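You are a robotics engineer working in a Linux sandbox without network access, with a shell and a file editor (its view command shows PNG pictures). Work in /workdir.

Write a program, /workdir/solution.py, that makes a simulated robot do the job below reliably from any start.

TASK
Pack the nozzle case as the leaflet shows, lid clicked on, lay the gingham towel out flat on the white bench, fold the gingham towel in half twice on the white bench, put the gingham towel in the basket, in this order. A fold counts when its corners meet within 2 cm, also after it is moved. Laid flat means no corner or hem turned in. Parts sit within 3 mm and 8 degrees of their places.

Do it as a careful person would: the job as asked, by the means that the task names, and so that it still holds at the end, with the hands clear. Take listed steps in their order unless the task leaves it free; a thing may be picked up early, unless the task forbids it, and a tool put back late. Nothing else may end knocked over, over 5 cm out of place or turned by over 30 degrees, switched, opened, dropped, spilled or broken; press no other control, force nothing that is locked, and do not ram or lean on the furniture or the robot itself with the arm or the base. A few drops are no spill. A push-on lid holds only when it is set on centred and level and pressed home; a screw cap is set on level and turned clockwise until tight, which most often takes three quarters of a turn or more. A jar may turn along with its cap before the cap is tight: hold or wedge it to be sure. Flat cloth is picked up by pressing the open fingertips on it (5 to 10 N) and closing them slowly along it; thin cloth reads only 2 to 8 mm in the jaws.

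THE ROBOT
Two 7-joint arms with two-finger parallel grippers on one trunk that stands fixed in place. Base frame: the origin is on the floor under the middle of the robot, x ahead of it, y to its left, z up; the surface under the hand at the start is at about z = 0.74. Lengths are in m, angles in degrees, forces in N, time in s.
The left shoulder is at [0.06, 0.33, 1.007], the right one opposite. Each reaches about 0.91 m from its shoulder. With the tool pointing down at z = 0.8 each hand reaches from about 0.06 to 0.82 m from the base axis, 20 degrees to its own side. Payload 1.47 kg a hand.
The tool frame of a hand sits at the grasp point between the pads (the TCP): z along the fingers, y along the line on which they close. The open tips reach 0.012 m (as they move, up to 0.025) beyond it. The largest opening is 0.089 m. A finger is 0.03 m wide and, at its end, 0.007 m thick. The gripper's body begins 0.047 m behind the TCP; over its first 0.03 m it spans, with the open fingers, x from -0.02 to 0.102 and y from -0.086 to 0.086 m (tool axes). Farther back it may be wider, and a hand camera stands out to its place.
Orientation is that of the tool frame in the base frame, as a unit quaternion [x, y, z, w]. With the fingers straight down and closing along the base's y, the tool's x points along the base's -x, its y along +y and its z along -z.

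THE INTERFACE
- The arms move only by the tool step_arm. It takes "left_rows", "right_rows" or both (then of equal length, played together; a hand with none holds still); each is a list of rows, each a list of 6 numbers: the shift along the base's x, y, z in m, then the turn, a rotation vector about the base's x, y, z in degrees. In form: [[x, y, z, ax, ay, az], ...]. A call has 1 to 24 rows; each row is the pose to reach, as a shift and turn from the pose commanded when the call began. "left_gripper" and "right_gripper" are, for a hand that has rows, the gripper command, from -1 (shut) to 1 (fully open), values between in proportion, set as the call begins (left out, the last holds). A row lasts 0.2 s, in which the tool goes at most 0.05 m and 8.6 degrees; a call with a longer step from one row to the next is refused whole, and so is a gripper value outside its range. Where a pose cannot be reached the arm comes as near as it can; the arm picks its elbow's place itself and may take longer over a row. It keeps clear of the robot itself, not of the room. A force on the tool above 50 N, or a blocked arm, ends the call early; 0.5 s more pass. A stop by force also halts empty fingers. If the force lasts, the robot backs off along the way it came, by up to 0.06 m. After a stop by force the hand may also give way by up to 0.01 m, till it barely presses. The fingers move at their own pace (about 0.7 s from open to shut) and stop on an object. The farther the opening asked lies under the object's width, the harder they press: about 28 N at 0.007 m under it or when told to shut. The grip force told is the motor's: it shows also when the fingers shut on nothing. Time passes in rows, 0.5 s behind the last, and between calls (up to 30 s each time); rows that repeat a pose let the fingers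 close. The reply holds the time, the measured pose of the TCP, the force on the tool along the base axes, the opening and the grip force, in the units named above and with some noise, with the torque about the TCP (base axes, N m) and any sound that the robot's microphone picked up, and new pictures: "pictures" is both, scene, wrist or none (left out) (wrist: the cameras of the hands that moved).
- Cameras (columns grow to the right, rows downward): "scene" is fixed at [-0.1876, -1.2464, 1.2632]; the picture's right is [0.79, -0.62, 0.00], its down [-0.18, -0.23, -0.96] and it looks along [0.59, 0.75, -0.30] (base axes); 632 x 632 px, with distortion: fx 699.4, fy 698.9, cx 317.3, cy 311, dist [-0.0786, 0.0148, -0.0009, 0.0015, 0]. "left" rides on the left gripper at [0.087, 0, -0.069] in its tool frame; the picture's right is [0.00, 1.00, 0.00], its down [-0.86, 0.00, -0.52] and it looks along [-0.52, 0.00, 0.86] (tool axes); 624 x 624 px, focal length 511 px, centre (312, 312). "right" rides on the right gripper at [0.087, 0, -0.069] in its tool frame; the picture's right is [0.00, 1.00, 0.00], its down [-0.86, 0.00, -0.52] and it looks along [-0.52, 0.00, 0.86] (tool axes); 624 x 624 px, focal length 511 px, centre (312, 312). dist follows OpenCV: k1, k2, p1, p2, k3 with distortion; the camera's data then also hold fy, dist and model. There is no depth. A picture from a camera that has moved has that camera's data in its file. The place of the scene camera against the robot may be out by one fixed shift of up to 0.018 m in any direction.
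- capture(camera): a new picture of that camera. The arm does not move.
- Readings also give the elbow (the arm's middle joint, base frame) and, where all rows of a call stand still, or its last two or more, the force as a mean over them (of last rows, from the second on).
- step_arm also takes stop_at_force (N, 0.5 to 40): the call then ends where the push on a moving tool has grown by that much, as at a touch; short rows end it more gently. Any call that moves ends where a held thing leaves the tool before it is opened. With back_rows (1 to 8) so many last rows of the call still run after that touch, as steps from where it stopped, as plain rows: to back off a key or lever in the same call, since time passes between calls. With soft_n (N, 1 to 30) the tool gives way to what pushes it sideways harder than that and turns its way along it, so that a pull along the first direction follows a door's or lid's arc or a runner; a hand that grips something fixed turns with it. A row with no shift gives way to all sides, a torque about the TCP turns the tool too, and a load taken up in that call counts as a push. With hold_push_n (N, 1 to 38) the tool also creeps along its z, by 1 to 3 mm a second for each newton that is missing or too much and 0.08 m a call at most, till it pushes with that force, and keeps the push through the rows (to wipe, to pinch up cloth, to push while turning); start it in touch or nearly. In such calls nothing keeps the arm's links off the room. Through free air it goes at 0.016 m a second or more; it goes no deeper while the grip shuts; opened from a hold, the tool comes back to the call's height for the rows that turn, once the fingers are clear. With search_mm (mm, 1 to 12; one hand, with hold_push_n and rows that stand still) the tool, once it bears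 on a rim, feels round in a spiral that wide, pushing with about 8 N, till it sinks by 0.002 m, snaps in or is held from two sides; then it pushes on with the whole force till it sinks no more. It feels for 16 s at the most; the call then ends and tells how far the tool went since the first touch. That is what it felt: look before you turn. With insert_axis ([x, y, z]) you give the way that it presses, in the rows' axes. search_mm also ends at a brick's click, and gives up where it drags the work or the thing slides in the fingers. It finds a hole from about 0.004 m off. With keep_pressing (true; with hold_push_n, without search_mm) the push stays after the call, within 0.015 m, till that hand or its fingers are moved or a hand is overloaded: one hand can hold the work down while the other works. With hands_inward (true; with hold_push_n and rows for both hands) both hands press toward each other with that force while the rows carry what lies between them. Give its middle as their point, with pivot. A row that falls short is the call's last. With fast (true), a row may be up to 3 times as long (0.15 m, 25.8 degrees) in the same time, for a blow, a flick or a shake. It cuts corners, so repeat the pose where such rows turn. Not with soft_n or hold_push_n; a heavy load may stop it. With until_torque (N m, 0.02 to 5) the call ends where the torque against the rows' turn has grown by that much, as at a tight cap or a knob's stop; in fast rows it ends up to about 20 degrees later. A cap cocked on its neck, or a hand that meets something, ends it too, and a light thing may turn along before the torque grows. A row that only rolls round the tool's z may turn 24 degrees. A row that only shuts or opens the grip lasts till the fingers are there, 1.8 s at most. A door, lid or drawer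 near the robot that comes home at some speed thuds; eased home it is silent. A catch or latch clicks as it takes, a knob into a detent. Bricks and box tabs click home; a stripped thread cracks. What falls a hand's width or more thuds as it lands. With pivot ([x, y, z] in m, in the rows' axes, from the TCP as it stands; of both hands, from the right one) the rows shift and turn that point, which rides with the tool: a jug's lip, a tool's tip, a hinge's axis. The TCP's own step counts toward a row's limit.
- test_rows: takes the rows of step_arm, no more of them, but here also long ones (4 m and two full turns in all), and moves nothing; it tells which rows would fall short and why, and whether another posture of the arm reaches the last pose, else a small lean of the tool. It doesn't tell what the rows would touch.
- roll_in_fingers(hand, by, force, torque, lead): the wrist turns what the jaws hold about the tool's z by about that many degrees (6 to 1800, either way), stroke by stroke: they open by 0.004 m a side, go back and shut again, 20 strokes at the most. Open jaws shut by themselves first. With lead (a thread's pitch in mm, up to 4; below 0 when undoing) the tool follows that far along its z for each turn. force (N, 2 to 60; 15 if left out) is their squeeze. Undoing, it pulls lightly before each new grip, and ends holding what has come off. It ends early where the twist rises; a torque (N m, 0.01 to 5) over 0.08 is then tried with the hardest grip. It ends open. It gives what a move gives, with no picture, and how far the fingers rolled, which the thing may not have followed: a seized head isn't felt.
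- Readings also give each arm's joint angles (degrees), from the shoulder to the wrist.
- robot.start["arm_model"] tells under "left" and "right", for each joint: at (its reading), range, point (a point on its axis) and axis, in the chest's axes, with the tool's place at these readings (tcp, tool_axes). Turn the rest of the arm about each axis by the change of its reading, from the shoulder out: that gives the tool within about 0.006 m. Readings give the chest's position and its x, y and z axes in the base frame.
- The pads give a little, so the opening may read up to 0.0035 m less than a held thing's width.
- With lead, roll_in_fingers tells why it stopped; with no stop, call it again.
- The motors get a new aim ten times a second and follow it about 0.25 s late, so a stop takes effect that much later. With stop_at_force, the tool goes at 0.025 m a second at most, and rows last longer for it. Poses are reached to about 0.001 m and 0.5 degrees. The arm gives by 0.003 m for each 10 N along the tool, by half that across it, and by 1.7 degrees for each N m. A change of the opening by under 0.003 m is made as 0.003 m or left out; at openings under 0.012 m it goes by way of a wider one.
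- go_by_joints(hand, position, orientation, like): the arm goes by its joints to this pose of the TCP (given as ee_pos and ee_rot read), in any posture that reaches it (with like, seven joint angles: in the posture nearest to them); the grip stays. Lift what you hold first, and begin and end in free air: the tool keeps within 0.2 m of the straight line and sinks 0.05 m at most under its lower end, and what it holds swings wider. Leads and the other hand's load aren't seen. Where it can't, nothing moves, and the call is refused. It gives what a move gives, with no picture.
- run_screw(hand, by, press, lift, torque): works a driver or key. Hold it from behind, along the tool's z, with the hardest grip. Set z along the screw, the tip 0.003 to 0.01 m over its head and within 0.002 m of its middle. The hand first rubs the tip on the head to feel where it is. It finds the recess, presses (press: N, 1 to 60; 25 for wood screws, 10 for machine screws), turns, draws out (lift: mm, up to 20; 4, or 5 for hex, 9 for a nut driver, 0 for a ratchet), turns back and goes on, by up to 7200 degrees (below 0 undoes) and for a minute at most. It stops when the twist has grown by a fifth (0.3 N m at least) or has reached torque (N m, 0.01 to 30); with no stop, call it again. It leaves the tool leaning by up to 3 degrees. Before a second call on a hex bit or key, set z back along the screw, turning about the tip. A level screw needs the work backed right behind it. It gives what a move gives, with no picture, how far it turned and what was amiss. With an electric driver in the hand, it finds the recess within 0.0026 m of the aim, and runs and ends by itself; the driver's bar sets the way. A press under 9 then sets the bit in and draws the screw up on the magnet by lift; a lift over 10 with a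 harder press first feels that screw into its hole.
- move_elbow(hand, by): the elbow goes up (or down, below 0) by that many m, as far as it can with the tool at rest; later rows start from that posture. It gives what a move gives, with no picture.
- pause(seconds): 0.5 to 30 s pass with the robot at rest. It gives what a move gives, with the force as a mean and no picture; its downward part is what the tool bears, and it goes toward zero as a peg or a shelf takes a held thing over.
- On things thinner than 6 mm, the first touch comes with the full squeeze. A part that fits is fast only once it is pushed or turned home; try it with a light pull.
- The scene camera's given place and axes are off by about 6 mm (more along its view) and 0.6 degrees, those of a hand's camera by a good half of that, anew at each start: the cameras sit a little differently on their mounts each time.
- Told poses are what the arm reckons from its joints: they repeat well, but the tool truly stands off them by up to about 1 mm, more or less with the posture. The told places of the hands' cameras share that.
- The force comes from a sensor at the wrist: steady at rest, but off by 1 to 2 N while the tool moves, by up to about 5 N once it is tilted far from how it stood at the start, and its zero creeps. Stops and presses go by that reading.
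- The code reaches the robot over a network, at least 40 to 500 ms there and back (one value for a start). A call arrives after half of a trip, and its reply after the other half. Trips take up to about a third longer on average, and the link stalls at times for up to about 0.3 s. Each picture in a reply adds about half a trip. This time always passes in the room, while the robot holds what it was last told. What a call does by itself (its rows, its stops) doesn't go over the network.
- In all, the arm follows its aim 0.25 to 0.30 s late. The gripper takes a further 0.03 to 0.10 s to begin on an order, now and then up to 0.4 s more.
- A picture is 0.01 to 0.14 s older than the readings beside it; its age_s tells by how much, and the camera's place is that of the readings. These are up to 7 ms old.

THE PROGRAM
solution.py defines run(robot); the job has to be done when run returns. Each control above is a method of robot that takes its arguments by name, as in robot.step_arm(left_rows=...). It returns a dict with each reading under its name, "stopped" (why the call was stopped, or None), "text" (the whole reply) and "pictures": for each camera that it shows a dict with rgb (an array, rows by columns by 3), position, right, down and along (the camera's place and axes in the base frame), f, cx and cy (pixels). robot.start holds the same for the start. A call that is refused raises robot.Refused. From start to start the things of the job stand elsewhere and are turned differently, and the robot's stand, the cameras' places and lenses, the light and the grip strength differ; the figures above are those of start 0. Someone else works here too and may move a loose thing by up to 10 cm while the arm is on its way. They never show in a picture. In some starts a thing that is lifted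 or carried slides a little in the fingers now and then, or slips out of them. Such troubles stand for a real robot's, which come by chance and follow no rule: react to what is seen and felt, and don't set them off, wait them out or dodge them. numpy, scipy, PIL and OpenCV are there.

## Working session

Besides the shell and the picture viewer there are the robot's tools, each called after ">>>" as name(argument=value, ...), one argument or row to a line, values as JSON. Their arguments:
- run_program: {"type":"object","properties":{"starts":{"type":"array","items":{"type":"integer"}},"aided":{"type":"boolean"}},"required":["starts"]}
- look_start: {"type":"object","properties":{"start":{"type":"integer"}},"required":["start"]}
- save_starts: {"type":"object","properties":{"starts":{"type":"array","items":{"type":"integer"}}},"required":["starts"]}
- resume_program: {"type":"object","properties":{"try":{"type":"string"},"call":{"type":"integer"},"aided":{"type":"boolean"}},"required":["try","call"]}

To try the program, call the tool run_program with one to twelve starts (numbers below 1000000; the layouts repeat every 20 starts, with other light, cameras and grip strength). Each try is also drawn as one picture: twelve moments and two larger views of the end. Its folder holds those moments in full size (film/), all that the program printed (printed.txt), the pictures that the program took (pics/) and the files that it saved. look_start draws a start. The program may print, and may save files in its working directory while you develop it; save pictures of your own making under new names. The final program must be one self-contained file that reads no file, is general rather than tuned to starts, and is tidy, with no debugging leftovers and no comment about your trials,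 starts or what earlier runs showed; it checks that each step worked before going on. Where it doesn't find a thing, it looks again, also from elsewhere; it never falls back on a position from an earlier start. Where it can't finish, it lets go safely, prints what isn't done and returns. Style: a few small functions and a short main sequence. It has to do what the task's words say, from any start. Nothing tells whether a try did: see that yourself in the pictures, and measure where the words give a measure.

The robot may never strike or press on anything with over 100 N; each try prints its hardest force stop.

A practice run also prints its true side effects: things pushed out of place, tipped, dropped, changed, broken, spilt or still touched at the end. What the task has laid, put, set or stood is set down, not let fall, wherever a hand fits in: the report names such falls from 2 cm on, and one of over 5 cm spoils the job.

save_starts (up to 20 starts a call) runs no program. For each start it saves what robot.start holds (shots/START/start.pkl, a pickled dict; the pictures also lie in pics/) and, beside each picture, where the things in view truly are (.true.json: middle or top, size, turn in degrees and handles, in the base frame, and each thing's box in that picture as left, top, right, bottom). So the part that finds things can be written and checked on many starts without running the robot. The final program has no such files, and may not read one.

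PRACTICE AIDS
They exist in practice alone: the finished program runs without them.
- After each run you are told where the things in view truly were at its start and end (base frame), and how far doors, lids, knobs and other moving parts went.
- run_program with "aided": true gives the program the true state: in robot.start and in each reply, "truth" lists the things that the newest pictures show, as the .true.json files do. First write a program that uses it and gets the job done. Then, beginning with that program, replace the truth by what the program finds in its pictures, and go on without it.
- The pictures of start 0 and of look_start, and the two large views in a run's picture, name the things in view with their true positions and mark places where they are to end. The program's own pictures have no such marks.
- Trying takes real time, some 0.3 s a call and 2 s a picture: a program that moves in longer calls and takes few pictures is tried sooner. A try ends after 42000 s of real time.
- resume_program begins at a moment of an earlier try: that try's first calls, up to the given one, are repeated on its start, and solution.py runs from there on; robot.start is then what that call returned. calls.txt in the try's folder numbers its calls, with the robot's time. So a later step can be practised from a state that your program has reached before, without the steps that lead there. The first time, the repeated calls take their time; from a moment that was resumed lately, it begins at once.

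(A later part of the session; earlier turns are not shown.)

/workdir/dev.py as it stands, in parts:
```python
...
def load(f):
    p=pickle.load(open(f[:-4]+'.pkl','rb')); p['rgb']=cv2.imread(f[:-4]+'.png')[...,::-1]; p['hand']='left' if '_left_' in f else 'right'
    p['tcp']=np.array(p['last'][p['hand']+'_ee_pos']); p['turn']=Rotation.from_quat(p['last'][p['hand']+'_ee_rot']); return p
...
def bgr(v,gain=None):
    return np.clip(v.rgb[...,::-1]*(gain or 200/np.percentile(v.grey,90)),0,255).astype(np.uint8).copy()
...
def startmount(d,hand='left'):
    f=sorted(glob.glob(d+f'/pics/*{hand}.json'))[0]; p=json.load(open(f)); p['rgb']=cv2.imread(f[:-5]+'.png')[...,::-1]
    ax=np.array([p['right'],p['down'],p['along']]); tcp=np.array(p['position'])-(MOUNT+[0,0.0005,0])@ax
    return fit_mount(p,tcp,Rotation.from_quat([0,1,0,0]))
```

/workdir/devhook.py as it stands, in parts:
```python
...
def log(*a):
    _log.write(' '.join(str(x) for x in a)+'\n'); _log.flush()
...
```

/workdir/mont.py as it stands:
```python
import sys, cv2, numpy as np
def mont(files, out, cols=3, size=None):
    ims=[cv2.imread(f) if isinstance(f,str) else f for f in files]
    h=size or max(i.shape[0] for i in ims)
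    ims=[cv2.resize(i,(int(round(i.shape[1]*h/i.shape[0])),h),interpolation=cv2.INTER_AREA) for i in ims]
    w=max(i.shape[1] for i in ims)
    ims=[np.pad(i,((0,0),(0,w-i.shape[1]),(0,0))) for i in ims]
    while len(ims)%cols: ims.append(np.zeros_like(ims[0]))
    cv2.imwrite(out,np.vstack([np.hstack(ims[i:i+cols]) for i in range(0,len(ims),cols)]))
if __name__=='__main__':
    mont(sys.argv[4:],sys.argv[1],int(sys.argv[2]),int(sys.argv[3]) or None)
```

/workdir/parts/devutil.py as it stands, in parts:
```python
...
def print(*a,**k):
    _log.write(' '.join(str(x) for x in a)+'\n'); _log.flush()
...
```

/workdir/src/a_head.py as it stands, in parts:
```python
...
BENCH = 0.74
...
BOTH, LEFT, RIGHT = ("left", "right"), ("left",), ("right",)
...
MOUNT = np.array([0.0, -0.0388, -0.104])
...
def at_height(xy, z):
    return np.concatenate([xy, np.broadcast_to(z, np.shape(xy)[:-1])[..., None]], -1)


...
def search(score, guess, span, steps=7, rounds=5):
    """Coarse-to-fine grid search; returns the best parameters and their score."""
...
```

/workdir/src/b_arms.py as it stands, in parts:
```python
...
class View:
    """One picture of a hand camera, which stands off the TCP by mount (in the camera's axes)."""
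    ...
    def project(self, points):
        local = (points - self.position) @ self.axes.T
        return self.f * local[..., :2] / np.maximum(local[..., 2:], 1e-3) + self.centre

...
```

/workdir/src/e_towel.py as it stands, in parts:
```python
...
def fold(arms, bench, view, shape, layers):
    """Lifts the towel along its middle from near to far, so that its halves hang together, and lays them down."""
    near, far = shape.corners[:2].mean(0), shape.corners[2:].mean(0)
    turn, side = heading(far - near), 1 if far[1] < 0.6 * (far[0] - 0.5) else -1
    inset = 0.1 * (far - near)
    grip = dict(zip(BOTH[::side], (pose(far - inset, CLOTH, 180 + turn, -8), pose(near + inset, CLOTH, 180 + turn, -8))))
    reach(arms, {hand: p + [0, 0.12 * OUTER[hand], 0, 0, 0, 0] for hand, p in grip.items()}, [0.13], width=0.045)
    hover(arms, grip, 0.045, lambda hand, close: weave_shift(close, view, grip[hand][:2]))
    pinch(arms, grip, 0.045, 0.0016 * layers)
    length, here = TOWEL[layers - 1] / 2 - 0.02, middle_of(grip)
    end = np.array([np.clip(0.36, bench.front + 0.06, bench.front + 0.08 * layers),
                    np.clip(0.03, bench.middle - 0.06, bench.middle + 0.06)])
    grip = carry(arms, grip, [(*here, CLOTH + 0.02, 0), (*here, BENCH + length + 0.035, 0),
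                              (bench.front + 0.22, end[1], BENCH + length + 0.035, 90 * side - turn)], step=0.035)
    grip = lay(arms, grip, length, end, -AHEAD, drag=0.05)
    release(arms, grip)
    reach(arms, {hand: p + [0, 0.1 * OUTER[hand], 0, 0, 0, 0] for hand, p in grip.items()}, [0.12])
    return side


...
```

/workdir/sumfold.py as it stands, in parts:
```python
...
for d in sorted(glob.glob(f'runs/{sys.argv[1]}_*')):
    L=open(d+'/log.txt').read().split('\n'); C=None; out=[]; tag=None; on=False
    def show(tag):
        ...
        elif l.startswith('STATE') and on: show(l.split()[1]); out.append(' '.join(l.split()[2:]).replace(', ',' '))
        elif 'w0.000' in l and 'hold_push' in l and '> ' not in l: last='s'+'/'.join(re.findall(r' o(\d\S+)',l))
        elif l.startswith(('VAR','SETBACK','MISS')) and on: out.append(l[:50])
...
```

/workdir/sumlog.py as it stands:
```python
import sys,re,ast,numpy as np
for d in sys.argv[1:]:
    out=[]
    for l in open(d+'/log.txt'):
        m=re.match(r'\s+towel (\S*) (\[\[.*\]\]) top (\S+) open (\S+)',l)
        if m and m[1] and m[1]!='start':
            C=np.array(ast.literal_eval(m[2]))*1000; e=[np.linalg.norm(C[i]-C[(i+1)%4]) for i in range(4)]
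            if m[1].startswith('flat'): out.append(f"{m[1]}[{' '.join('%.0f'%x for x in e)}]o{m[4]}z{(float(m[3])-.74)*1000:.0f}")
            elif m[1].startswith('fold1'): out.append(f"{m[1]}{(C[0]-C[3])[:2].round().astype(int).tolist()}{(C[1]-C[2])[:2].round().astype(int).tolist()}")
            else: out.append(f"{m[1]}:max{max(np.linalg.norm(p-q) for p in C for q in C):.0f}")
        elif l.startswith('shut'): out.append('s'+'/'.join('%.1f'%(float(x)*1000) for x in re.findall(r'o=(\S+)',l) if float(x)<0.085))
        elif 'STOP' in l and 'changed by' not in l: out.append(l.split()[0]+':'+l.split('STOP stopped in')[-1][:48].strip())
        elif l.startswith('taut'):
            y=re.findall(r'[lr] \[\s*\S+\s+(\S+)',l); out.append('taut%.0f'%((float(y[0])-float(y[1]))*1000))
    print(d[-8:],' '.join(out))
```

```bash
cd /workdir && cat > t_pin.py <<'E'
from dev import *
import re,ast
def hover_views(d):
    """(hand, View, spot aimed, pinch pose) for each weave hover in a run"""
    L=open(d+'/log.txt').read().split('\n')
    m=re.findall(r'array\(\[(.*?)\]\)',L[0]); M={'left':np.array([float(x) for x in m[0].split(',')]),'right':np.array([float(x) for x in m[1].split(',')])}
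    pics=[(f,json.load(open(f))) for f in sorted(glob.glob(d+'/pics/*.json')) if 'scene' not in f]
    out=[]
    for i,l in enumerate(L):
        if 'weave_shift' in l and 'weave_shift' not in L[i-1]:
            nxt=next((x for x in L[i:] if 'w0.000' in x and 'hold_push' in x),None)
            if nxt is None: continue
            for h in BOTH:
                a=re.search(h[0]+r'\[([^\]]*)\]y(\S+)',L[i-1]); b=re.search(h[0]+r'\[([^\]]*)\]y(\S+) F\S+ \S+ \S+ o(\S+)',nxt)
                if not a: continue
                tcp=np.array(ast.literal_eval(a[1])); pin=np.array(ast.literal_eval(b[1]))
                f,p=min([(f,p) for f,p in pics if h in f],key=lambda fp:np.linalg.norm(np.array(fp[1]['position'])-tcp-MOUNT@np.array([fp[1]['right'],fp[1]['down'],fp[1]['along']])))
                p=dict(p); p['rgb']=cv2.imread(f[:-5]+'.png')[...,::-1]
                out.append((h,View(p,tcp,M[h]),pin,float(b[3]),f))
    return out
if __name__=='__main__':
    ims=[]
    for d in sys.argv[1:]:
        for h,v,pin,o,f in hover_views('runs/'+d)[:4]:
            c=pin[:2]+[0.0034,0]; g=(np.mgrid[:401,:401].transpose(1,2,0)-200)/4000
            pts=at_height(c-g,BENCH+0.002)
            im=cv2.remap(bgr(v),np.float32(v.project(pts)),None,cv2.INTER_LINEAR)
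            cv2.line(im,(200,0),(200,400),(255,0,0),1); cv2.putText(im,f'{d[-3:]} {h} {o}',(5,390),0,0.7,(0,255,255),2); ims.append(im)
    mont(ims,'v/a.png',4,400)
E
python3 t_pin.py 016_start614 016_start612 016_start618
```

```text
(no output)
```

View /workdir/v/a.png

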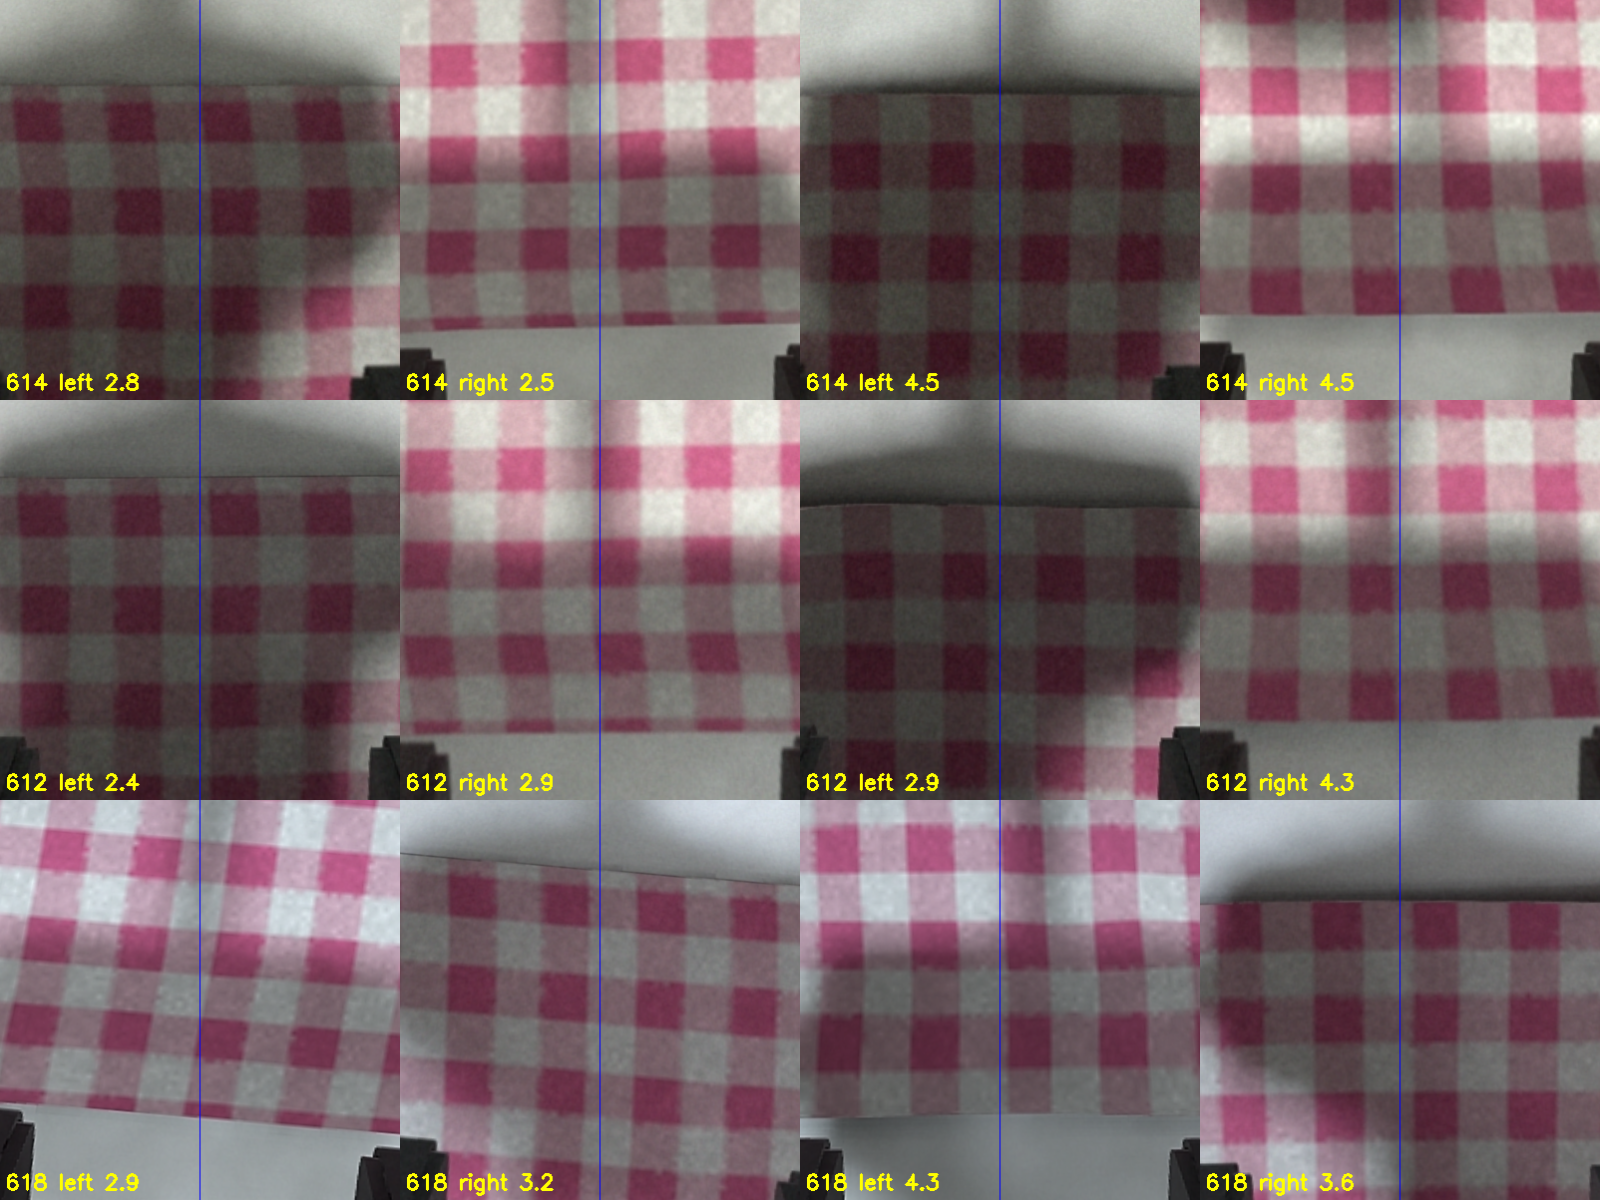

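```bash
cd /workdir && cat exp6.py | head -120; ls runs | tr '\n' ' '
```

```text
exec(open('/workdir/parts/motion.py').read()); exec(open('/workdir/parts/devutil.py').read())
LAY=pickle.load(open('/workdir/layouts.pkl','rb'))[START%20]
L=('left',)
class Abort(Exception): pass
def mv(a,paths,**k):
    r=a.move(paths,**k)
    if r and 'changed by' not in r: say(a,'ABORT '+r[:60]); raise Abort()
def pinch(a,spots,width,push=6,need=0.0008,slow=False,inward=None):
    H=tuple(spots)
    mv(a,{h:[pose(p,0.83,y)] for h,(p,y) in spots.items()},width=width)
    for k in range(3):
        mv(a,{h:pose(spots[h][0]+(k*0.006*inward[h] if inward else 0),0.769,spots[h][1]) for h in H})
        a.hold(H,rows=3,hold_push_n=push)
        if slow:
            for w in np.arange(width-0.012,0.012,-0.012): a.hold(H,rows=1,hold_push_n=push,width=w)
        a.hold(H,rows=4,hold_push_n=push,width=0); say(a,'shut')
        H=tuple(h for h in H if a.opening(h)<need)
        if not H or k==2: return not H
        a.hold(H,width=width); width+=0.01; a.shift(H,(0,0,0.025)); a.hold(H,width=width)
def rel(a,C,hands=HANDS):
    if C is None: return
    for h in hands:
        d=C-np.array(a.last[h+'_ee_pos']); i=np.argmin(np.linalg.norm(d,axis=1)); print('      ',h,'nearest corner',i,d[i])
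def body(a):
    v=START%100; front=LAY['front']; yc=(LAY['tray']+LAY['basket'])/2
    def top(tag):
        mv(a,{'left':pose((front+0.06,yc),1.196,180,-31),'right':pose((front+0.12,yc-0.33),0.92,180)},rest=1,width=0.089); say(a,'top'); p=snap(a,'left',tag); return towel(p,tag)
    def spread(inset,press):
        Y={h:wrap(a.aim[h][3],about=180) for h in HANDS}
        def both(x,z,w): return {'left':pose((x,yc+w/2),z,Y['left']),'right':pose((x,yc-w/2),z,Y['right'])}
        x=front+0.30; w=np.linalg.norm(a.aim['left'][:2]-a.aim['right'][:2])
        mv(a,{h:[a.aim[h]+[0,0,0.05,0,0,0],both(x,1.10,w-0.02)[h]] for h in HANDS}); say(a,'up')
        mv(a,both(x,1.10,0.47),step=0.01,stop_at_force=1.5); say(a,'taut'); rel(a,towel(snap(a,'scene','taut')))
        w=a.aim['left'][1]-a.aim['right'][1]-0.006
        xs=front+0.40
        mv(a,both(xs,1.085,w),step=0.025,rest=2)
        path=[both(xs-0.08,1.03,w),both(front+0.075+inset,0.80,w),both(front+0.03+inset,0.772,w)]
        mv(a,{h:[q[h] for q in path] for h in HANDS},step=0.045); say(a,'laid')
        if press:
            mv(a,both(front+0.03+inset,0.767,w)); a.hold(HANDS,rows=2,hold_push_n=3); a.hold(HANDS,rows=3,hold_push_n=3,width=0.035); say(a,'opened')
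            if press==2:
                a.move({h:a.aim[h]+[0,0.015*s,0,0,0,0] for h,s in (('left',1),('right',-1))},step=0.005,hold_push_n=3); say(a,'smoothed')
        else: a.hold(HANDS,width=0.035)
        a.shift(HANDS,(0,0,0.06))
    C=top('start')
    pinch(a,{'left':(C[3,:2]+[0.004,-0.004],180),'right':(C[2,:2]+[0.008,0.008],180)},0.04)
    spread(0.02,v%3)
    C=top('flat1')
    along,across,width,yl=[(0.012,0.012,0.04,180),(0.012,0.012,0.04,90),(0.014,0.014,0.05,135),(0.018,0.010,0.05,180)][v%4]
    def spots(cl,cr,yl):
        e=(cl-cr)/np.linalg.norm(cl-cr); n=np.array([e[1],-e[0]]); t=heading(e)-90
        return {'left':(cl-e*along+n*across,yl+t),'right':(cr+e*along+n*across,360-yl+t)},{'left':n-e,'right':n+e}
    S,I=spots(C[3,:2],C[2,:2],yl)
    if not pinch(a,S,width,inward=I): raise Abort()
    spread(across,v%3)
    C=top('flat2')
    # fold 1 by the crease
    ml=(C[0,:2]+C[3,:2])/2; mr=(C[1,:2]+C[2,:2])/2; e=(ml-mr)/np.linalg.norm(ml-mr); t=heading(e)-90
    ins=[0.02,0.035][v%2]
    if not pinch(a,{'left':(ml-e*ins,90+t),'right':(mr+e*ins,270+t)},0.045,inward={'left':-e,'right':e}): raise Abort()
    w=np.linalg.norm(ml-mr)-2*ins+0.005
    def both(x,z): return {'left':pose((x,yc+w/2),z,90),'right':pose((x,yc-w/2),z,270)}
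    x=(ml[0]+mr[0])/2
    mv(a,{h:[a.aim[h]+[0,0,0.02,0,0,0],both(x,0.90)[h],both(front+0.29,0.94)[h]] for h in HANDS},step=0.035,rest=2); say(a,'hang1'); towel(snap(a,'scene','hang1'))
    path=[both(front+0.22,0.89),both(front+0.11,0.79),both(front+0.07,0.771)]
    mv(a,{h:[q[h] for q in path] for h in HANDS},step=0.04); say(a,'laid1'); towel(snap(a,'scene','laid1'))
    a.hold(HANDS,width=0.025); a.shift(HANDS,(0,0,0.06))
    C=top('fold1')
    Lc=(C[0,:2]+C[3,:2])/2; Rc=(C[1,:2]+C[2,:2])/2; e=(Lc-Rc)/np.linalg.norm(Lc-Rc); n=np.array([e[1],-e[0]]); y=heading(e)+90
    back,w2,push,slow=[(0.075,0.06,8,False),(0.06,0.06,6,True),(0.045,0.05,10,False)][v//4%3]
    p=(Lc+Rc)/2-n*back
    pinch(a,{'left':(p,y)},w2,push=push,slow=slow,need=0.0036)
    mv(a,{'left':[a.aim['left']+[0,0,0.02,0,0,0],pose(p,0.97,y),pose(p-e*0.11,1.02,y)]},step=0.035,rest=2); say(a,'hang2'); towel(snap(a,'scene','hang2'))
    mv(a,{'left':[pose(p-e*0.04,0.97,y),pose(p+e*0.14,0.795,y),pose(p+e*0.18,0.774,y)]},step=0.04); say(a,'laid2'); towel(snap(a,'scene','laid2'))
    a.hold(L,width=0.03); a.shift(L,(0,0,0.06))
    C=top('fold2')
    p=p+e*0.17
    pinch(a,{'left':(p,y)},0.05,need=0.0036,inward={'left':-e})
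    mv(a,{'left':[pose(p,0.79,y),pose(p-e*0.09,0.92,y),pose(p-e*0.1,1.06,y)]},step=0.035); say(a,'lifted'); towel(snap(a,'scene','lifted'))
    B=LAY['B']; b=np.array(B.get('top',B.get('centre'))[:2]); u=unit(B['yaw']+90); y=B['yaw']+180
    mv(a,{'left':[pose(b+u*0.13,1.06,y),pose(b+u*0.135,1.005,y)]},step=0.03,rest=2)
    mv(a,{'left':[pose(b+u*0.09,0.965,y),pose(b-u*0.08,0.81,y),pose(b-u*0.105,0.785,y)]},step=0.04); say(a,'inbasket'); towel(snap(a,'scene','in'))
    a.hold(L,width=0.03); a.shift(L,(0,0,0.08))
    mv(a,{'left':pose(b-[0.1,0],1.05,180,-31)},width=0.089,rest=1); towel(snap(a,'left','end'),'end')
def run(robot):
    a=Arms(robot)
    try: body(a)
    except Abort: pass
    say(a,'end')
002_start3 003_start3 003_start8 004_start0 004_start1 004_start103 004_start107 004_start114 004_start14 004_start17 004_start2 004_start3 005_start100 005_start101 005_start102 005_start103 005_start104 005_start105 005_start106 005_start107 005_start108 005_start109 005_start110 005_start111 007_start200 007_start201 007_start202 007_start203 007_start204 007_start205 007_start206 007_start207 007_start208 007_start209 007_start210 007_start211 008_start201 009_start209 010_start209 011_start201 012_start300 012_start301 012_start302 012_start303 012_start304 012_start305 012_start306 012_start307 012_start308 012_start309 012_start310 012_start311 013_start406 013_start413 013_start414 013_start416 013_start418 014_start412 014_start413 014_start414 014_start415 014_start416 014_start417 014_start418 014_start419 014_start420 014_start421 014_start422 014_start423 015_start504 015_start505 015_start506 015_start507 015_start508 015_start509 015_start510 015_start511 015_start512 015_start513 015_start514 015_start515 016_start600 016_start602 016_start604 016_start605 016_start606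 016_start607 016_start610 016_start612 016_start613 016_start614 016_start617 016_start618 
```

```bash
cd /workdir && python3 sumlog.py 007 2>&1 | cut -c1-260 | head -70; cat t_fake.py
```

```text
Traceback (most recent call last):
  File "/workdir/sumlog.py", line 4, in <module>
    for l in open(d+'/log.txt'):
             ~~~~^^^^^^^^^^^^^^
FileNotFoundError: [Errno 2] No such file or directory: '007/log.txt'
# offline: kinematic stand-in for the robot, to catch plain errors and refused rows
import sys,os,pickle,numpy as np
os.makedirs('/tmp/fk_start0',exist_ok=True); os.chdir('/tmp/fk_start0')
exec(open('/workdir/solution.py').read())
LAY=pickle.load(open('/workdir/layouts.pkl','rb'))
class Fake:
    def __init__(s):
        s.start=dict(pickle.load(open('/workdir/shots/0/start.pkl','rb'))); s.start['pictures']={}; s.last=dict(s.start); s.notes=[]
    def step_arm(s,**k):
        l=dict(s.last); l['stopped']=None; l['text']=''
        for h in BOTH:
            if h+'_rows' in k:
                R=np.array(k[h+'_rows']); d=np.diff(np.vstack([np.zeros(6),R]),axis=0)
                assert np.linalg.norm(d[:,:3],axis=1).max()<=0.05 and np.linalg.norm(d[:,3:],axis=1).max()<=8.6,(h,np.abs(d).max(0))
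                l[h+'_ee_pos']=(np.array(l[h+'_ee_pos'])+R[-1,:3]).tolist(); r=Rotation.from_rotvec(R[-1,3:],degrees=True)*Rotation.from_quat(l[h+'_ee_rot']); l[h+'_ee_rot']=r.as_quat().tolist()
                if h+'_gripper' in k: l[h+'_opening']=max((k[h+'_gripper']+1)*WIDE/2,0.005)
                if k.get('hold_push_n')==6 and k.get(h+'_gripper')==-1: s.notes.append(h[0]+'%.0f/%.0f/%.0f'%tuple(A.at(h)[3:]))
        l['time_s']+=0.2*len(R)+0.7; s.last=l; return l
    def capture(s,**k): return None
scene=lambda *a:None; corner_shift=weave_shift=lambda *a:np.zeros(2); Arms.view=lambda s,h:None; Arms.look=lambda s,h:None
def rect(x,y,dx,dy): return Shape(np.array([[x,y+dy/2],[x,y-dy/2],[x+dx,y-dy/2],[x+dx,y+dy/2]]),np.array([dy,dx,dy,dx]),np.zeros(4),dx*dy/TOWEL.prod())
OPEN,INSET=0.05,0.017
for n in range(20):
    r=Fake(); A=Arms(r); l=LAY[n]; b=Bench(l['front']-0.005,(l['tray']+l['basket'])/2); f,m=b
    overview(A,b); spread(A,b,rect(f+.15,m,.1,.28),NEAR,True); overview(A,b); spread(A,b,rect(f+.04,m,.3,.47),NEAR,False); overview(A,b); s=rect(f+.03,m,.312,.473)
    smooth(A,s,FAR); smooth(A,s,NEAR); overview(A,b); k=fold(A,b,None,s,1); y=np.clip(.03,m-.06,m+.06); overview(A,b)
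    k2=fold(A,b,None,rect(np.clip(.36,f+.06,f+.08)-.015,y,.23,.312),2); overview(A,b)
    to_basket(A,None,rect(np.clip(.36,f+.06,f+.16)-.015,y,.15,.23),k2,np.r_[f+.18,m+.39,0]); put_down(A,b)
    print(n,k,k2,*r.notes,round(A.last['time_s']))
```

```bash
cd /workdir && python3 - <<'E'
import glob,re,ast,numpy as np
for d in sorted(glob.glob('runs/007_*')+glob.glob('runs/008_*')+glob.glob('runs/009_*')+glob.glob('runs/010_*')):
    L=open(d+'/log.txt').read().split('\n'); print(d[5:])
    break
print('\n'.join(x[:230] for x in open('runs/007_start201/log.txt').read().split('\n')[:70]))
E
```

```text
007_start200
top t=6.6 real=21 | l [0.366  0.0494 1.1954] F[-1.0, -0.8, -0.3] o=0.0889 | r [ 0.426  -0.2801  0.9199] F[-0.1, 0.1, 0.0] o=0.0889 
   towel start [[0.491, 0.047, 0.741], [0.573, -0.1, 0.745], [0.424, -0.082, 0.741], [0.467, 0.193, 0.761]] top 0.811 open 0.21 {}
shut t=13.5 real=83 | l [0.4722 0.1874 0.7662] F[-0.1, -0.7, 5.7] o=0.0032 | r [ 0.4335 -0.0726  0.7669] F[0.2, 0.3, 6.6] o=0.0025 
up t=16.1 real=123 | l [0.6039 0.1731 1.096 ] F[-0.2, -0.3, 0.2] o=0.0029 | r [ 0.6044 -0.0737  1.0957] F[-0.5, 0.3, -0.4] o=0.0025 
taut t=19.0 real=160 | l [0.6042 0.2169 1.0962] F[-0.2, -1.5, -0.1] o=0.0029 | r [ 0.6038 -0.1188  1.0964] F[0.0, 1.6, -0.2] o=0.0025 | STOP stopped in row 6 (left hand): the force on the tool changed by as much
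   towel  [[0.696, 0.261, 0.831], [0.634, -0.157, 0.792], [0.604, -0.124, 1.061], [0.6, 0.218, 1.082]] top 1.098 open 0.12 {}
       left nearest corner 3 [-0.0042  0.0011 -0.0142]
       right nearest corner 2 [ 0.0002 -0.0052 -0.0354]
laid t=24.5 real=236 | l [0.3559 0.2149 0.7717] F[-0.2, 0.1, 0.3] o=0.0029 | r [ 0.3561 -0.1152  0.7726] F[-0.1, 0.3, -0.3] o=0.0025 
opened t=27.9 real=291 | l [0.3563 0.2149 0.7646] F[-0.4, -0.2, 3.1] o=0.0349 | r [ 0.3564 -0.115   0.7661] F[-0.2, -0.2, 2.2] o=0.0353 
top t=31.7 real=329 | l [0.3662 0.0499 1.1946] F[-1.0, -0.6, 0.2] o=0.0886 | r [ 0.4264 -0.2808  0.9192] F[-0.2, 0.3, -0.3] o=0.0886 
   towel flat1 [[0.628, 0.302, 0.742], [0.613, -0.118, 0.742], [0.359, -0.166, 0.741], [0.33, 0.223, 0.741]] top 0.763 open 0.92 {}
shut t=39.4 real=420 | l [0.3442 0.2115 0.766 ] F[0.9, -0.7, 4.6] o=0.0025 | r [ 0.3727 -0.152   0.7661] F[0.2, 0.3, 5.6] o=0.0025 
up t=42.3 real=463 | l [0.6045 0.223  1.0971] F[-0.1, -0.2, 0.0] o=0.0025 | r [ 0.6036 -0.1243  1.0967] F[-0.1, 0.0, -0.5] o=0.0025 
taut t=44.3 real=487 | l [0.6043 0.2451 1.097 ] F[0.1, -1.5, 0.0] o=0.0025 | r [ 0.6039 -0.1469  1.097 ] F[-0.1, 1.4, -0.5] o=0.0025 | STOP stopped in row 4 (left hand): the force on the tool changed by as much
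   towel  [[0.608, 0.294, 0.786], [0.598, -0.158, 0.795], [0.605, -0.159, 1.09], [0.59, 0.265, 1.079]] top 1.095 open 0.09 {}
       left nearest corner 3 [-0.0143  0.0199 -0.018 ]
       right nearest corner 2 [ 0.0011 -0.0121 -0.007 ]
laid t=50.0 real=561 | l [0.348  0.2425 0.7732] F[0.2, -0.3, 0.2] o=0.0025 | r [ 0.3475 -0.143   0.7718] F[0.0, 0.1, -0.2] o=0.0025 
opened t=53.6 real=600 | l [0.3481 0.2423 0.7659] F[-0.3, -0.3, 2.1] o=0.0353 | r [ 0.3478 -0.1429  0.7661] F[-0.8, -0.1, 2.8] o=0.0346 
top t=58.2 real=618 | l [0.366  0.0499 1.1959] F[-1.0, -0.8, -0.2] o=0.0889 | r [ 0.4258 -0.2806  0.9181] F[-0.2, 0.1, -0.2] o=0.0889 
   towel flat2 [[0.632, 0.302, 0.742], [0.611, -0.138, 0.741], [0.331, -0.159, 0.761], [0.321, 0.275, 0.741]] top 0.761 open 0.96 {}
shut t=70.4 real=715 | l [0.4772 0.2532 0.7661] F[-0.8, -0.3, 6.1] o=0.0025 | r [ 0.4719 -0.1128  0.766 ] F[-1.3, -0.1, 5.8] o=0.0025 
hang1 t=73.3 real=747 | l [0.5946 0.2362 0.9369] F[-0.3, -0.4, -0.2] o=0.0025 | r [ 0.5954 -0.1374  0.9369] F[-0.3, 0.1, -0.4] o=0.0025 
   towel  [[0.607, 0.283, 0.77], [0.602, -0.176, 0.755], [0.592, -0.184, 0.788], [0.608, 0.258, 0.771]] top 0.927 open 0.09 {}
laid1 t=76.0 real=783 | l [0.3743 0.2365 0.7685] F[0.2, -0.4, 0.3] o=0.0025 | r [ 0.3752 -0.1369  0.7678] F[0.0, 0.1, 0.3] o=0.0025 
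   towel  [[0.516, 0.286, 0.742], [0.532, -0.183, 0.741], [0.498, -0.194, 0.741], [0.515, 0.267, 0.741]] top 0.759 open 0.51 {}
top t=81.8 real=816 | l [0.3643 0.0506 1.1928] F[-1.0, -0.6, -0.4] o=0.0886 | r [ 0.4256 -0.2819  0.9165] F[-0.1, 0.0, 0.0] o=0.0889 
   towel fold1 [[0.523, 0.282, 0.742], [0.541, -0.179, 0.741], [0.508, -0.191, 0.741], [0.521, 0.262, 0.741]] top 0.756 open 0.53 {}
shut t=90.0 real=876 | l [0.4487 0.0421 0.7671] F[0.6, -1.5, 6.4] o=0.0112 | r [ 0.4254 -0.2816  0.9163] F[-0.2, 0.1, -0.2] o=0.0889 
hang2 t=93.3 real=906 | l [ 0.4468 -0.0651  1.0155] F[0.1, 0.0, -0.4] o=0.0112 | r [ 0.4254 -0.2817  0.9163] F[-0.1, 0.2, -0.2] o=0.0889 
   towel  [[0.506, -0.062, 0.759], [0.483, -0.07, 0.782], [0.44, -0.112, 0.741], [0.393, 0.001, 0.75]] top 1.005 open 0.1 {}
laid2 t=96.6 real=939 | l [0.4447 0.2247 0.769 ] F[0.0, -0.5, 0.1] o=0.0112 | r [ 0.4254 -0.2816  0.9163] F[-0.2, 0.1, -0.2] o=0.0889 
   towel  [[0.497, -0.002, 0.741], [0.471, 0.015, 0.743], [0.379, -0.066, 0.741], [0.376, 0.039, 0.745]] top 0.776 open 0.29 {}
top t=102.4 real=970 | l [0.3644 0.0511 1.1915] F[-0.9, -0.8, -0.4] o=0.0889 | r [ 0.4254 -0.2816  0.9163] F[-0.1, 0.1, -0.1] o=0.0889 
   towel fold2 [[0.497, -0.002, 0.741], [0.471, 0.014, 0.742], [0.379, -0.067, 0.741], [0.376, 0.039, 0.745]] top 0.775 open 0.29 {}
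shut t=109.5 real=1018 | l [0.4464 0.2134 0.7671] F[-0.2, -1.3, 5.2] o=0.0032 | r [ 0.4254 -0.2816  0.9163] F[-0.1, -0.1, -0.2] o=0.0889 
shut t=117.9 real=1106 | l [0.4488 0.2072 0.7686] F[0.0, -1.6, 5.9] o=0.0086 | r [ 0.4253 -0.2816  0.9163] F[0.0, 0.0, -0.2] o=0.0889 
lifted t=120.8 real=1162 | l [0.4456 0.1152 1.0573] F[0.1, -0.4, -0.5] o=0.0083 | r [ 0.4255 -0.2816  0.9162] F[-0.1, -0.1, -0.1] o=0.0889 
   towel  [[0.489, 0.133, 0.834], [0.48, 0.122, 0.854], [0.444, 0.041, 0.775], [0.374, 0.136, 0.771]] top 1.065 open 0.1 {}
inbasket t=127.8 real=1259 | l [0.3968 0.4588 0.7826] F[0.5, -0.5, 1.3] o=0.0094 | r [ 0.4254 -0.2816  0.9163] F[-0.2, 0.0, -0.1] o=0.0889 
   towel  [[0.581, 0.437, 0.756], [0.559, 0.435, 0.759], [0.581, 0.51, 0.746], [0.627, 0.505, 0.746]] top 0.794 open 0.21 {}
   towel end [[0.584, 0.438, 0.754], [0.56, 0.435, 0.759], [0.581, 0.51, 0.746], [0.627, 0.505, 0.746]] top 0.796 open 0.23 {}
end t=133.6 real=1301 | l [0.4019 0.4578 1.0466] F[-1.2, -0.9, -0.4] o=0.0889 | r [ 0.4254 -0.2817  0.9163] F[0.0, -0.2, -0.1] o=0.0889 
```

```bash
cd /workdir && python3 - <<'E'
import glob,re,ast,numpy as np
def f(v): return '('+' '.join('%d'%round(x) for x in v)+')'
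for d in sorted(glob.glob('runs/007_*')+glob.glob('runs/008_*')+glob.glob('runs/009_*')+glob.glob('runs/010_*')):
    L=open(d+'/log.txt').read().split('\n'); out=[]; prev=''
    for l in L:
        m=re.match(r'\s+towel (\S*) (\[\[.*\]\]) top (\S+) open (\S+)',l)
        if m:
            C=np.array(ast.literal_eval(m[2]))*1000; tag=m[1] or prev.split()[0]
            if tag=='flat2': out.append('flat '+f([np.linalg.norm(C[k]-C[k-1]) for k in range(4)])+' z'+f(C[:,2]-740))
            elif tag in('hang1','laid1','fold1'): out.append(tag+f(C[0]-C[3])+f(C[1]-C[2]))
            elif d[5:8]!='007': out.append('\n    '+tag+''.join(f(c) for c in C-np.r_[C.mean(0)[:2],740]))
        elif l.startswith('shut'): out.append('s'+'/'.join('%.1f'%(float(x)*1000) for x in re.findall(r'o=(\S+)',l) if float(x)<0.02)) if out else None
        prev=l
        if d[5:8]=='007' and out and out[-1].startswith('fold1'): break
    print(d[5:],*out)
E
```

```text
007_start200 flat (284 390 275 322) z(3 7 1 1) s2.4/2.4 hang1(-5 28 10)(43 8 -5) laid1(-9 24 -13)(14 9 2) fold1(-9 24 -13)(13 9 1)
007_start201 flat (312 441 281 435) z(2 1 21 1) s2.5/2.5 hang1(-1 25 -1)(10 8 -33) laid1(1 19 1)(34 11 0) fold1(2 20 1)(33 12 0)
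007_start202 flat (301 381 273 427) z(2 1 1 1) s2.7/2.4 hang1(9 56 13)(-12 23 -58) laid1(-8 43 -13)(10 69 -4) fold1(-7 43 -12)(10 69 -5)
007_start203 flat (270 449 287 347) z(2 1 12 9) s4.8/2.7 hang1(8 28 -31)(9 3 -20) laid1(51 -27 -22)(26 2 0) fold1(51 -34 -22)(25 2 0)
007_start204 flat (274 422 261 411) z(1 1 4 1) s4.1/1.9 hang1(6 45 29)(-5 25 -59) laid1(-27 47 -6)(73 31 -2) fold1(-27 48 -5)(73 31 -1)
007_start205 flat (296 459 293 453) z(1 1 14 1) s2.4/3.1 hang1(2 25 -9)(1 20 -20) laid1(4 19 0)(34 29 0) fold1(4 19 0)(31 28 0)
007_start206 flat (275 439 286 448) z(1 1 11 1) s2.9/2.3 hang1(-10 8 -33)(-1 16 -17) laid1(51 43 -15)(83 17 -4) fold1(50 43 -15)(81 20 -5)
007_start207 flat (285 363 249 377) z(8 2 8 1) s2.6/2.6 hang1(57 -3 21)(1 5 -54) laid1(5 29 3)(31 41 -23) fold1(5 30 -1)(25 44 -20)
007_start208 flat (296 472 306 428) z(1 1 7 1) s2.9/2.9 hang1(2 40 26)(8 10 3) laid1(-22 39 -10)(2 16 5) fold1(-23 31 -11)(3 16 5)
007_start209 flat (306 473 307 450) z(2 1 23 1) s2.4/2.4 hang1(5 4 -6)(11 -1 3) laid1(4 3 3)(-2 2 7) fold1(4 3 2)(-2 2 7)
007_start210 flat (309 470 309 423) z(1 1 7 1) s2.3/2.7 hang1(1 22 -1)(5 7 1) laid1(9 28 1)(0 5 4) fold1(11 27 2)(0 4 5)
007_start211 flat (294 419 261 350) z(2 1 1 3) s2.4/2.0 hang1(2 12 25)(8 -25 47) laid1(-21 -11 -5)(-96 -9 -12) fold1(-21 -11 -5)(-94 -12 -11)
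008_start201 
    t0(8 234 46)(-2 -218 55)(5 -220 350)(-10 204 339) 
    t2(7 234 47)(-8 -218 55)(8 -220 350)(-7 204 340) 
    t5(7 234 47)(-8 -218 55)(8 -220 350)(-7 204 340) 
    moved(0 235 117)(-4 -221 124)(10 -219 420)(-6 204 410) 
    vshake(5 235 116)(-5 -222 123)(8 -218 420)(-8 205 410) 
    vshake(5 235 117)(-6 -221 123)(8 -218 420)(-7 205 411) 
    hshake(4 236 117)(-2 -224 121)(6 -218 420)(-8 206 410) 
    hshake(1 236 117)(-5 -224 122)(9 -218 420)(-6 205 411)
009_start209 fold1(4 3 2)(-2 2 7) s4.0/4.4 
    hang2(28 22 39)(-23 -23 46)(-14 -13 43)(9 15 35) 
    laid2(20 11 1)(-20 -8 2)(-15 -6 1)(14 4 1) 
    fold2(20 11 1)(-20 -8 2)(-15 -6 1)(14 4 1) s11.2 
    lifted(-8 39 56)(-4 -24 99)(-4 -15 83)(16 1 83) 
    inbasket(32 18 12)(-35 -11 8)(-5 -5 13)(7 -1 26) 
    end(32 18 12)(-36 -11 8)(-4 -5 13)(8 -1 26)
010_start209 fold1(4 3 2)(-2 2 7) s2.0 s3.2 
    hang2(2 20 41)(4 -16 42)(4 -8 27)(-10 4 26) 
    laid2(13 38 1)(-1 -4 8)(-3 -18 1)(-10 -14 1) 
    fold2(13 38 1)(-1 -5 8)(-3 -18 1)(-10 -15 1) s11.2 
    lifted(71 40 45)(52 -20 113)(-47 -42 19)(-76 21 1) 
    inbasket(46 -90 20)(-19 -61 7)(-18 67 11)(-9 83 6) 
    end(46 -90 20)(-19 -61 7)(-18 67 12)(-9 83 6)
```

```bash
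cd /workdir && cat > t_zoom.py <<'E'
import sys,glob,pickle,cv2,numpy as np
from mont import mont
# out cols files... : crop scene pictures around the towel
def crop(f,size=420):
    p=pickle.load(open(f[:-4]+'.pkl','rb')); im=cv2.imread(f)
    t=[t for t in p['truth'] or [] if t['name']=='gingham towel']
    if t:
        k=[k for k in t[0] if 'box' in k][0]; l,tp,r,b=t[0][k]
    else: l,tp,r,b=200,200,430,430
    c=np.array([(l+r)/2,(tp+b)/2]); h=max(r-l,b-tp)/2+14; s=size/(2*h)
    im=cv2.warpAffine(im,np.array([[s,0,size/2-s*c[0]],[0,s,size/2-s*c[1]]]),(size,size),flags=cv2.INTER_CUBIC)
    im=np.clip(im*(215/np.percentile(im,95)),0,255).astype(np.uint8)
    cv2.putText(im,f.split('/')[1][-3:]+' '+f.split('_')[-1][:-4],(4,size-8),0,0.6,(255,0,0),2); return im
if __name__=='__main__': mont([crop(f) for f in sys.argv[3:]],sys.argv[1],int(sys.argv[2]))
E
python3 t_zoom.py v/a.png 4 runs/016_start614/*scene*.png runs/016_start618/*hang1.png runs/016_start618/*hang2.png runs/016_start612/*hang1.png
```

```text
Traceback (most recent call last):
  File "/workdir/t_zoom.py", line 14, in <module>
    if __name__=='__main__': mont([crop(f) for f in sys.argv[3:]],sys.argv[1],int(sys.argv[2]))
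                                   ~~~~^^^
  File "/workdir/t_zoom.py", line 8, in crop
    k=[k for k in t[0] if 'box' in k][0]; l,tp,r,b=t[0][k]
      ~~~~~~~~~~~~~~~~~~~~~~~~~~~~~~~^^^
IndexError: list index out of range
```

View /workdir/v/a.png

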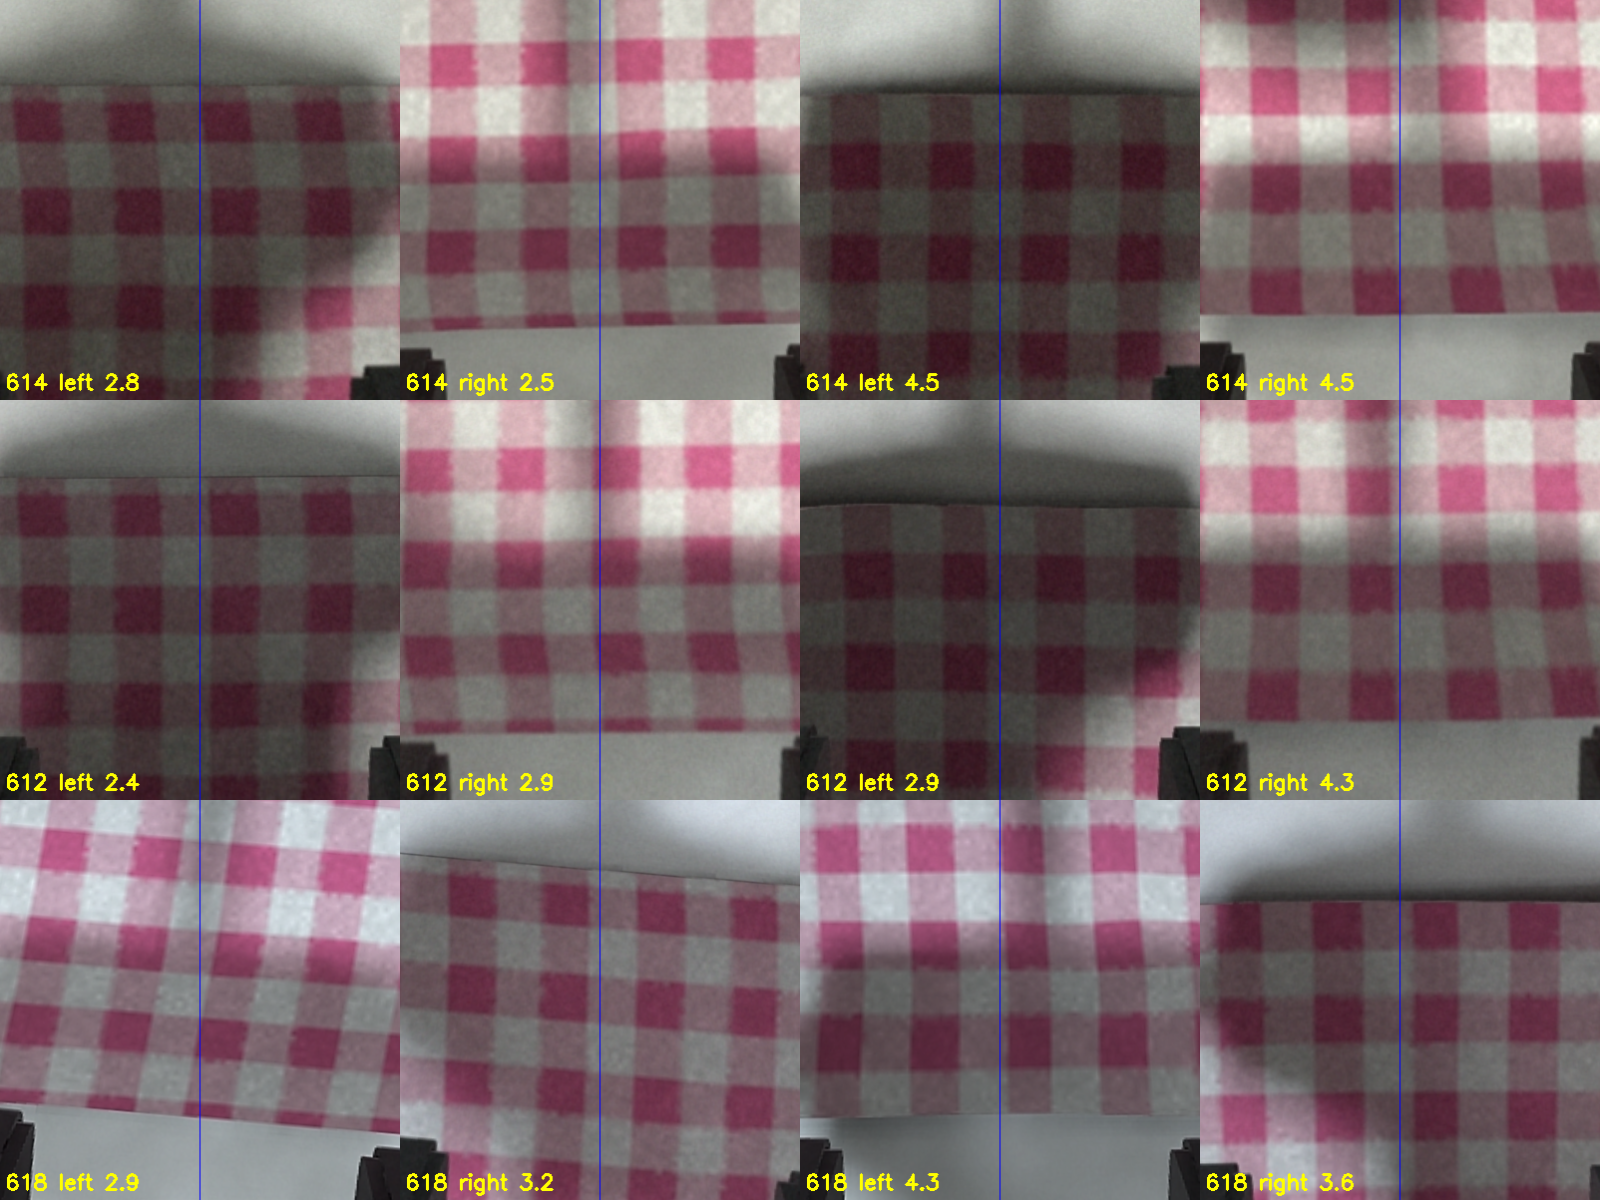

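```bash
cd /workdir && python3 - <<'E'
import pickle
p=pickle.load(open('runs/016_start614/012_scene_hang2.pkl','rb')); print([t for t in p['truth'] if 'towel' in t['name']])
E
cat > t_zoom.py <<'E'
import sys,glob,pickle,cv2,numpy as np
from mont import mont
# out cols files... : crop scene pictures around the towel
def crop(f,size=400):
    p=pickle.load(open(f[:-4]+'.pkl','rb')); im=cv2.imread(f)
    t=[t for t in p['truth'] or [] if t['name']=='gingham towel']
    P=np.array(t[0]['own_corners']+[p['last'][h+'_ee_pos'] for h in ('left','right') if p['last'][h+'_opening']<0.02])
    q=(P-p['position'])@np.array([p['right'],p['down'],p['along']]).T; q=p['f']*q[:,:2]/q[:,2:]+[p['cx'],p['cy']]
    c=(q.max(0)+q.min(0))/2; h=(q.max(0)-q.min(0)).max()/2+22; s=size/(2*h)
    im=cv2.warpAffine(im,np.array([[s,0,size/2-s*c[0]],[0,s,size/2-s*c[1]]]),(size,size),flags=cv2.INTER_CUBIC)
    im=np.clip(im*(215/np.percentile(im,95)),0,255).astype(np.uint8)
    cv2.putText(im,f.split('/')[1][-3:]+' '+f.split('_')[-1][:-4],(4,size-8),0,0.6,(255,0,0),2); return im
if __name__=='__main__': mont([crop(f) for f in sys.argv[3:]],sys.argv[1],int(sys.argv[2]))
E
python3 t_zoom.py v/a.png 4 runs/016_start614/*scene*.png runs/016_start618/*hang1.png runs/016_start618/*hang2.png runs/016_start612/*hang1.png
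```

```text
[{'name': 'gingham towel', 'centre': [0.695, 0.043, 0.837], 'corners': [[0.737, -0.064, 0.767], [0.715, 0.157, 0.77], [0.678, 0.155, 0.773], [0.671, -0.068, 0.762]], 'top_z': 0.924, 'own_corners': [[0.718, 0.153, 0.764], [0.715, 0.157, 0.77], [0.678, 0.155, 0.773], [0.707, 0.141, 0.771]], 'lies_open': 0.07}]
```

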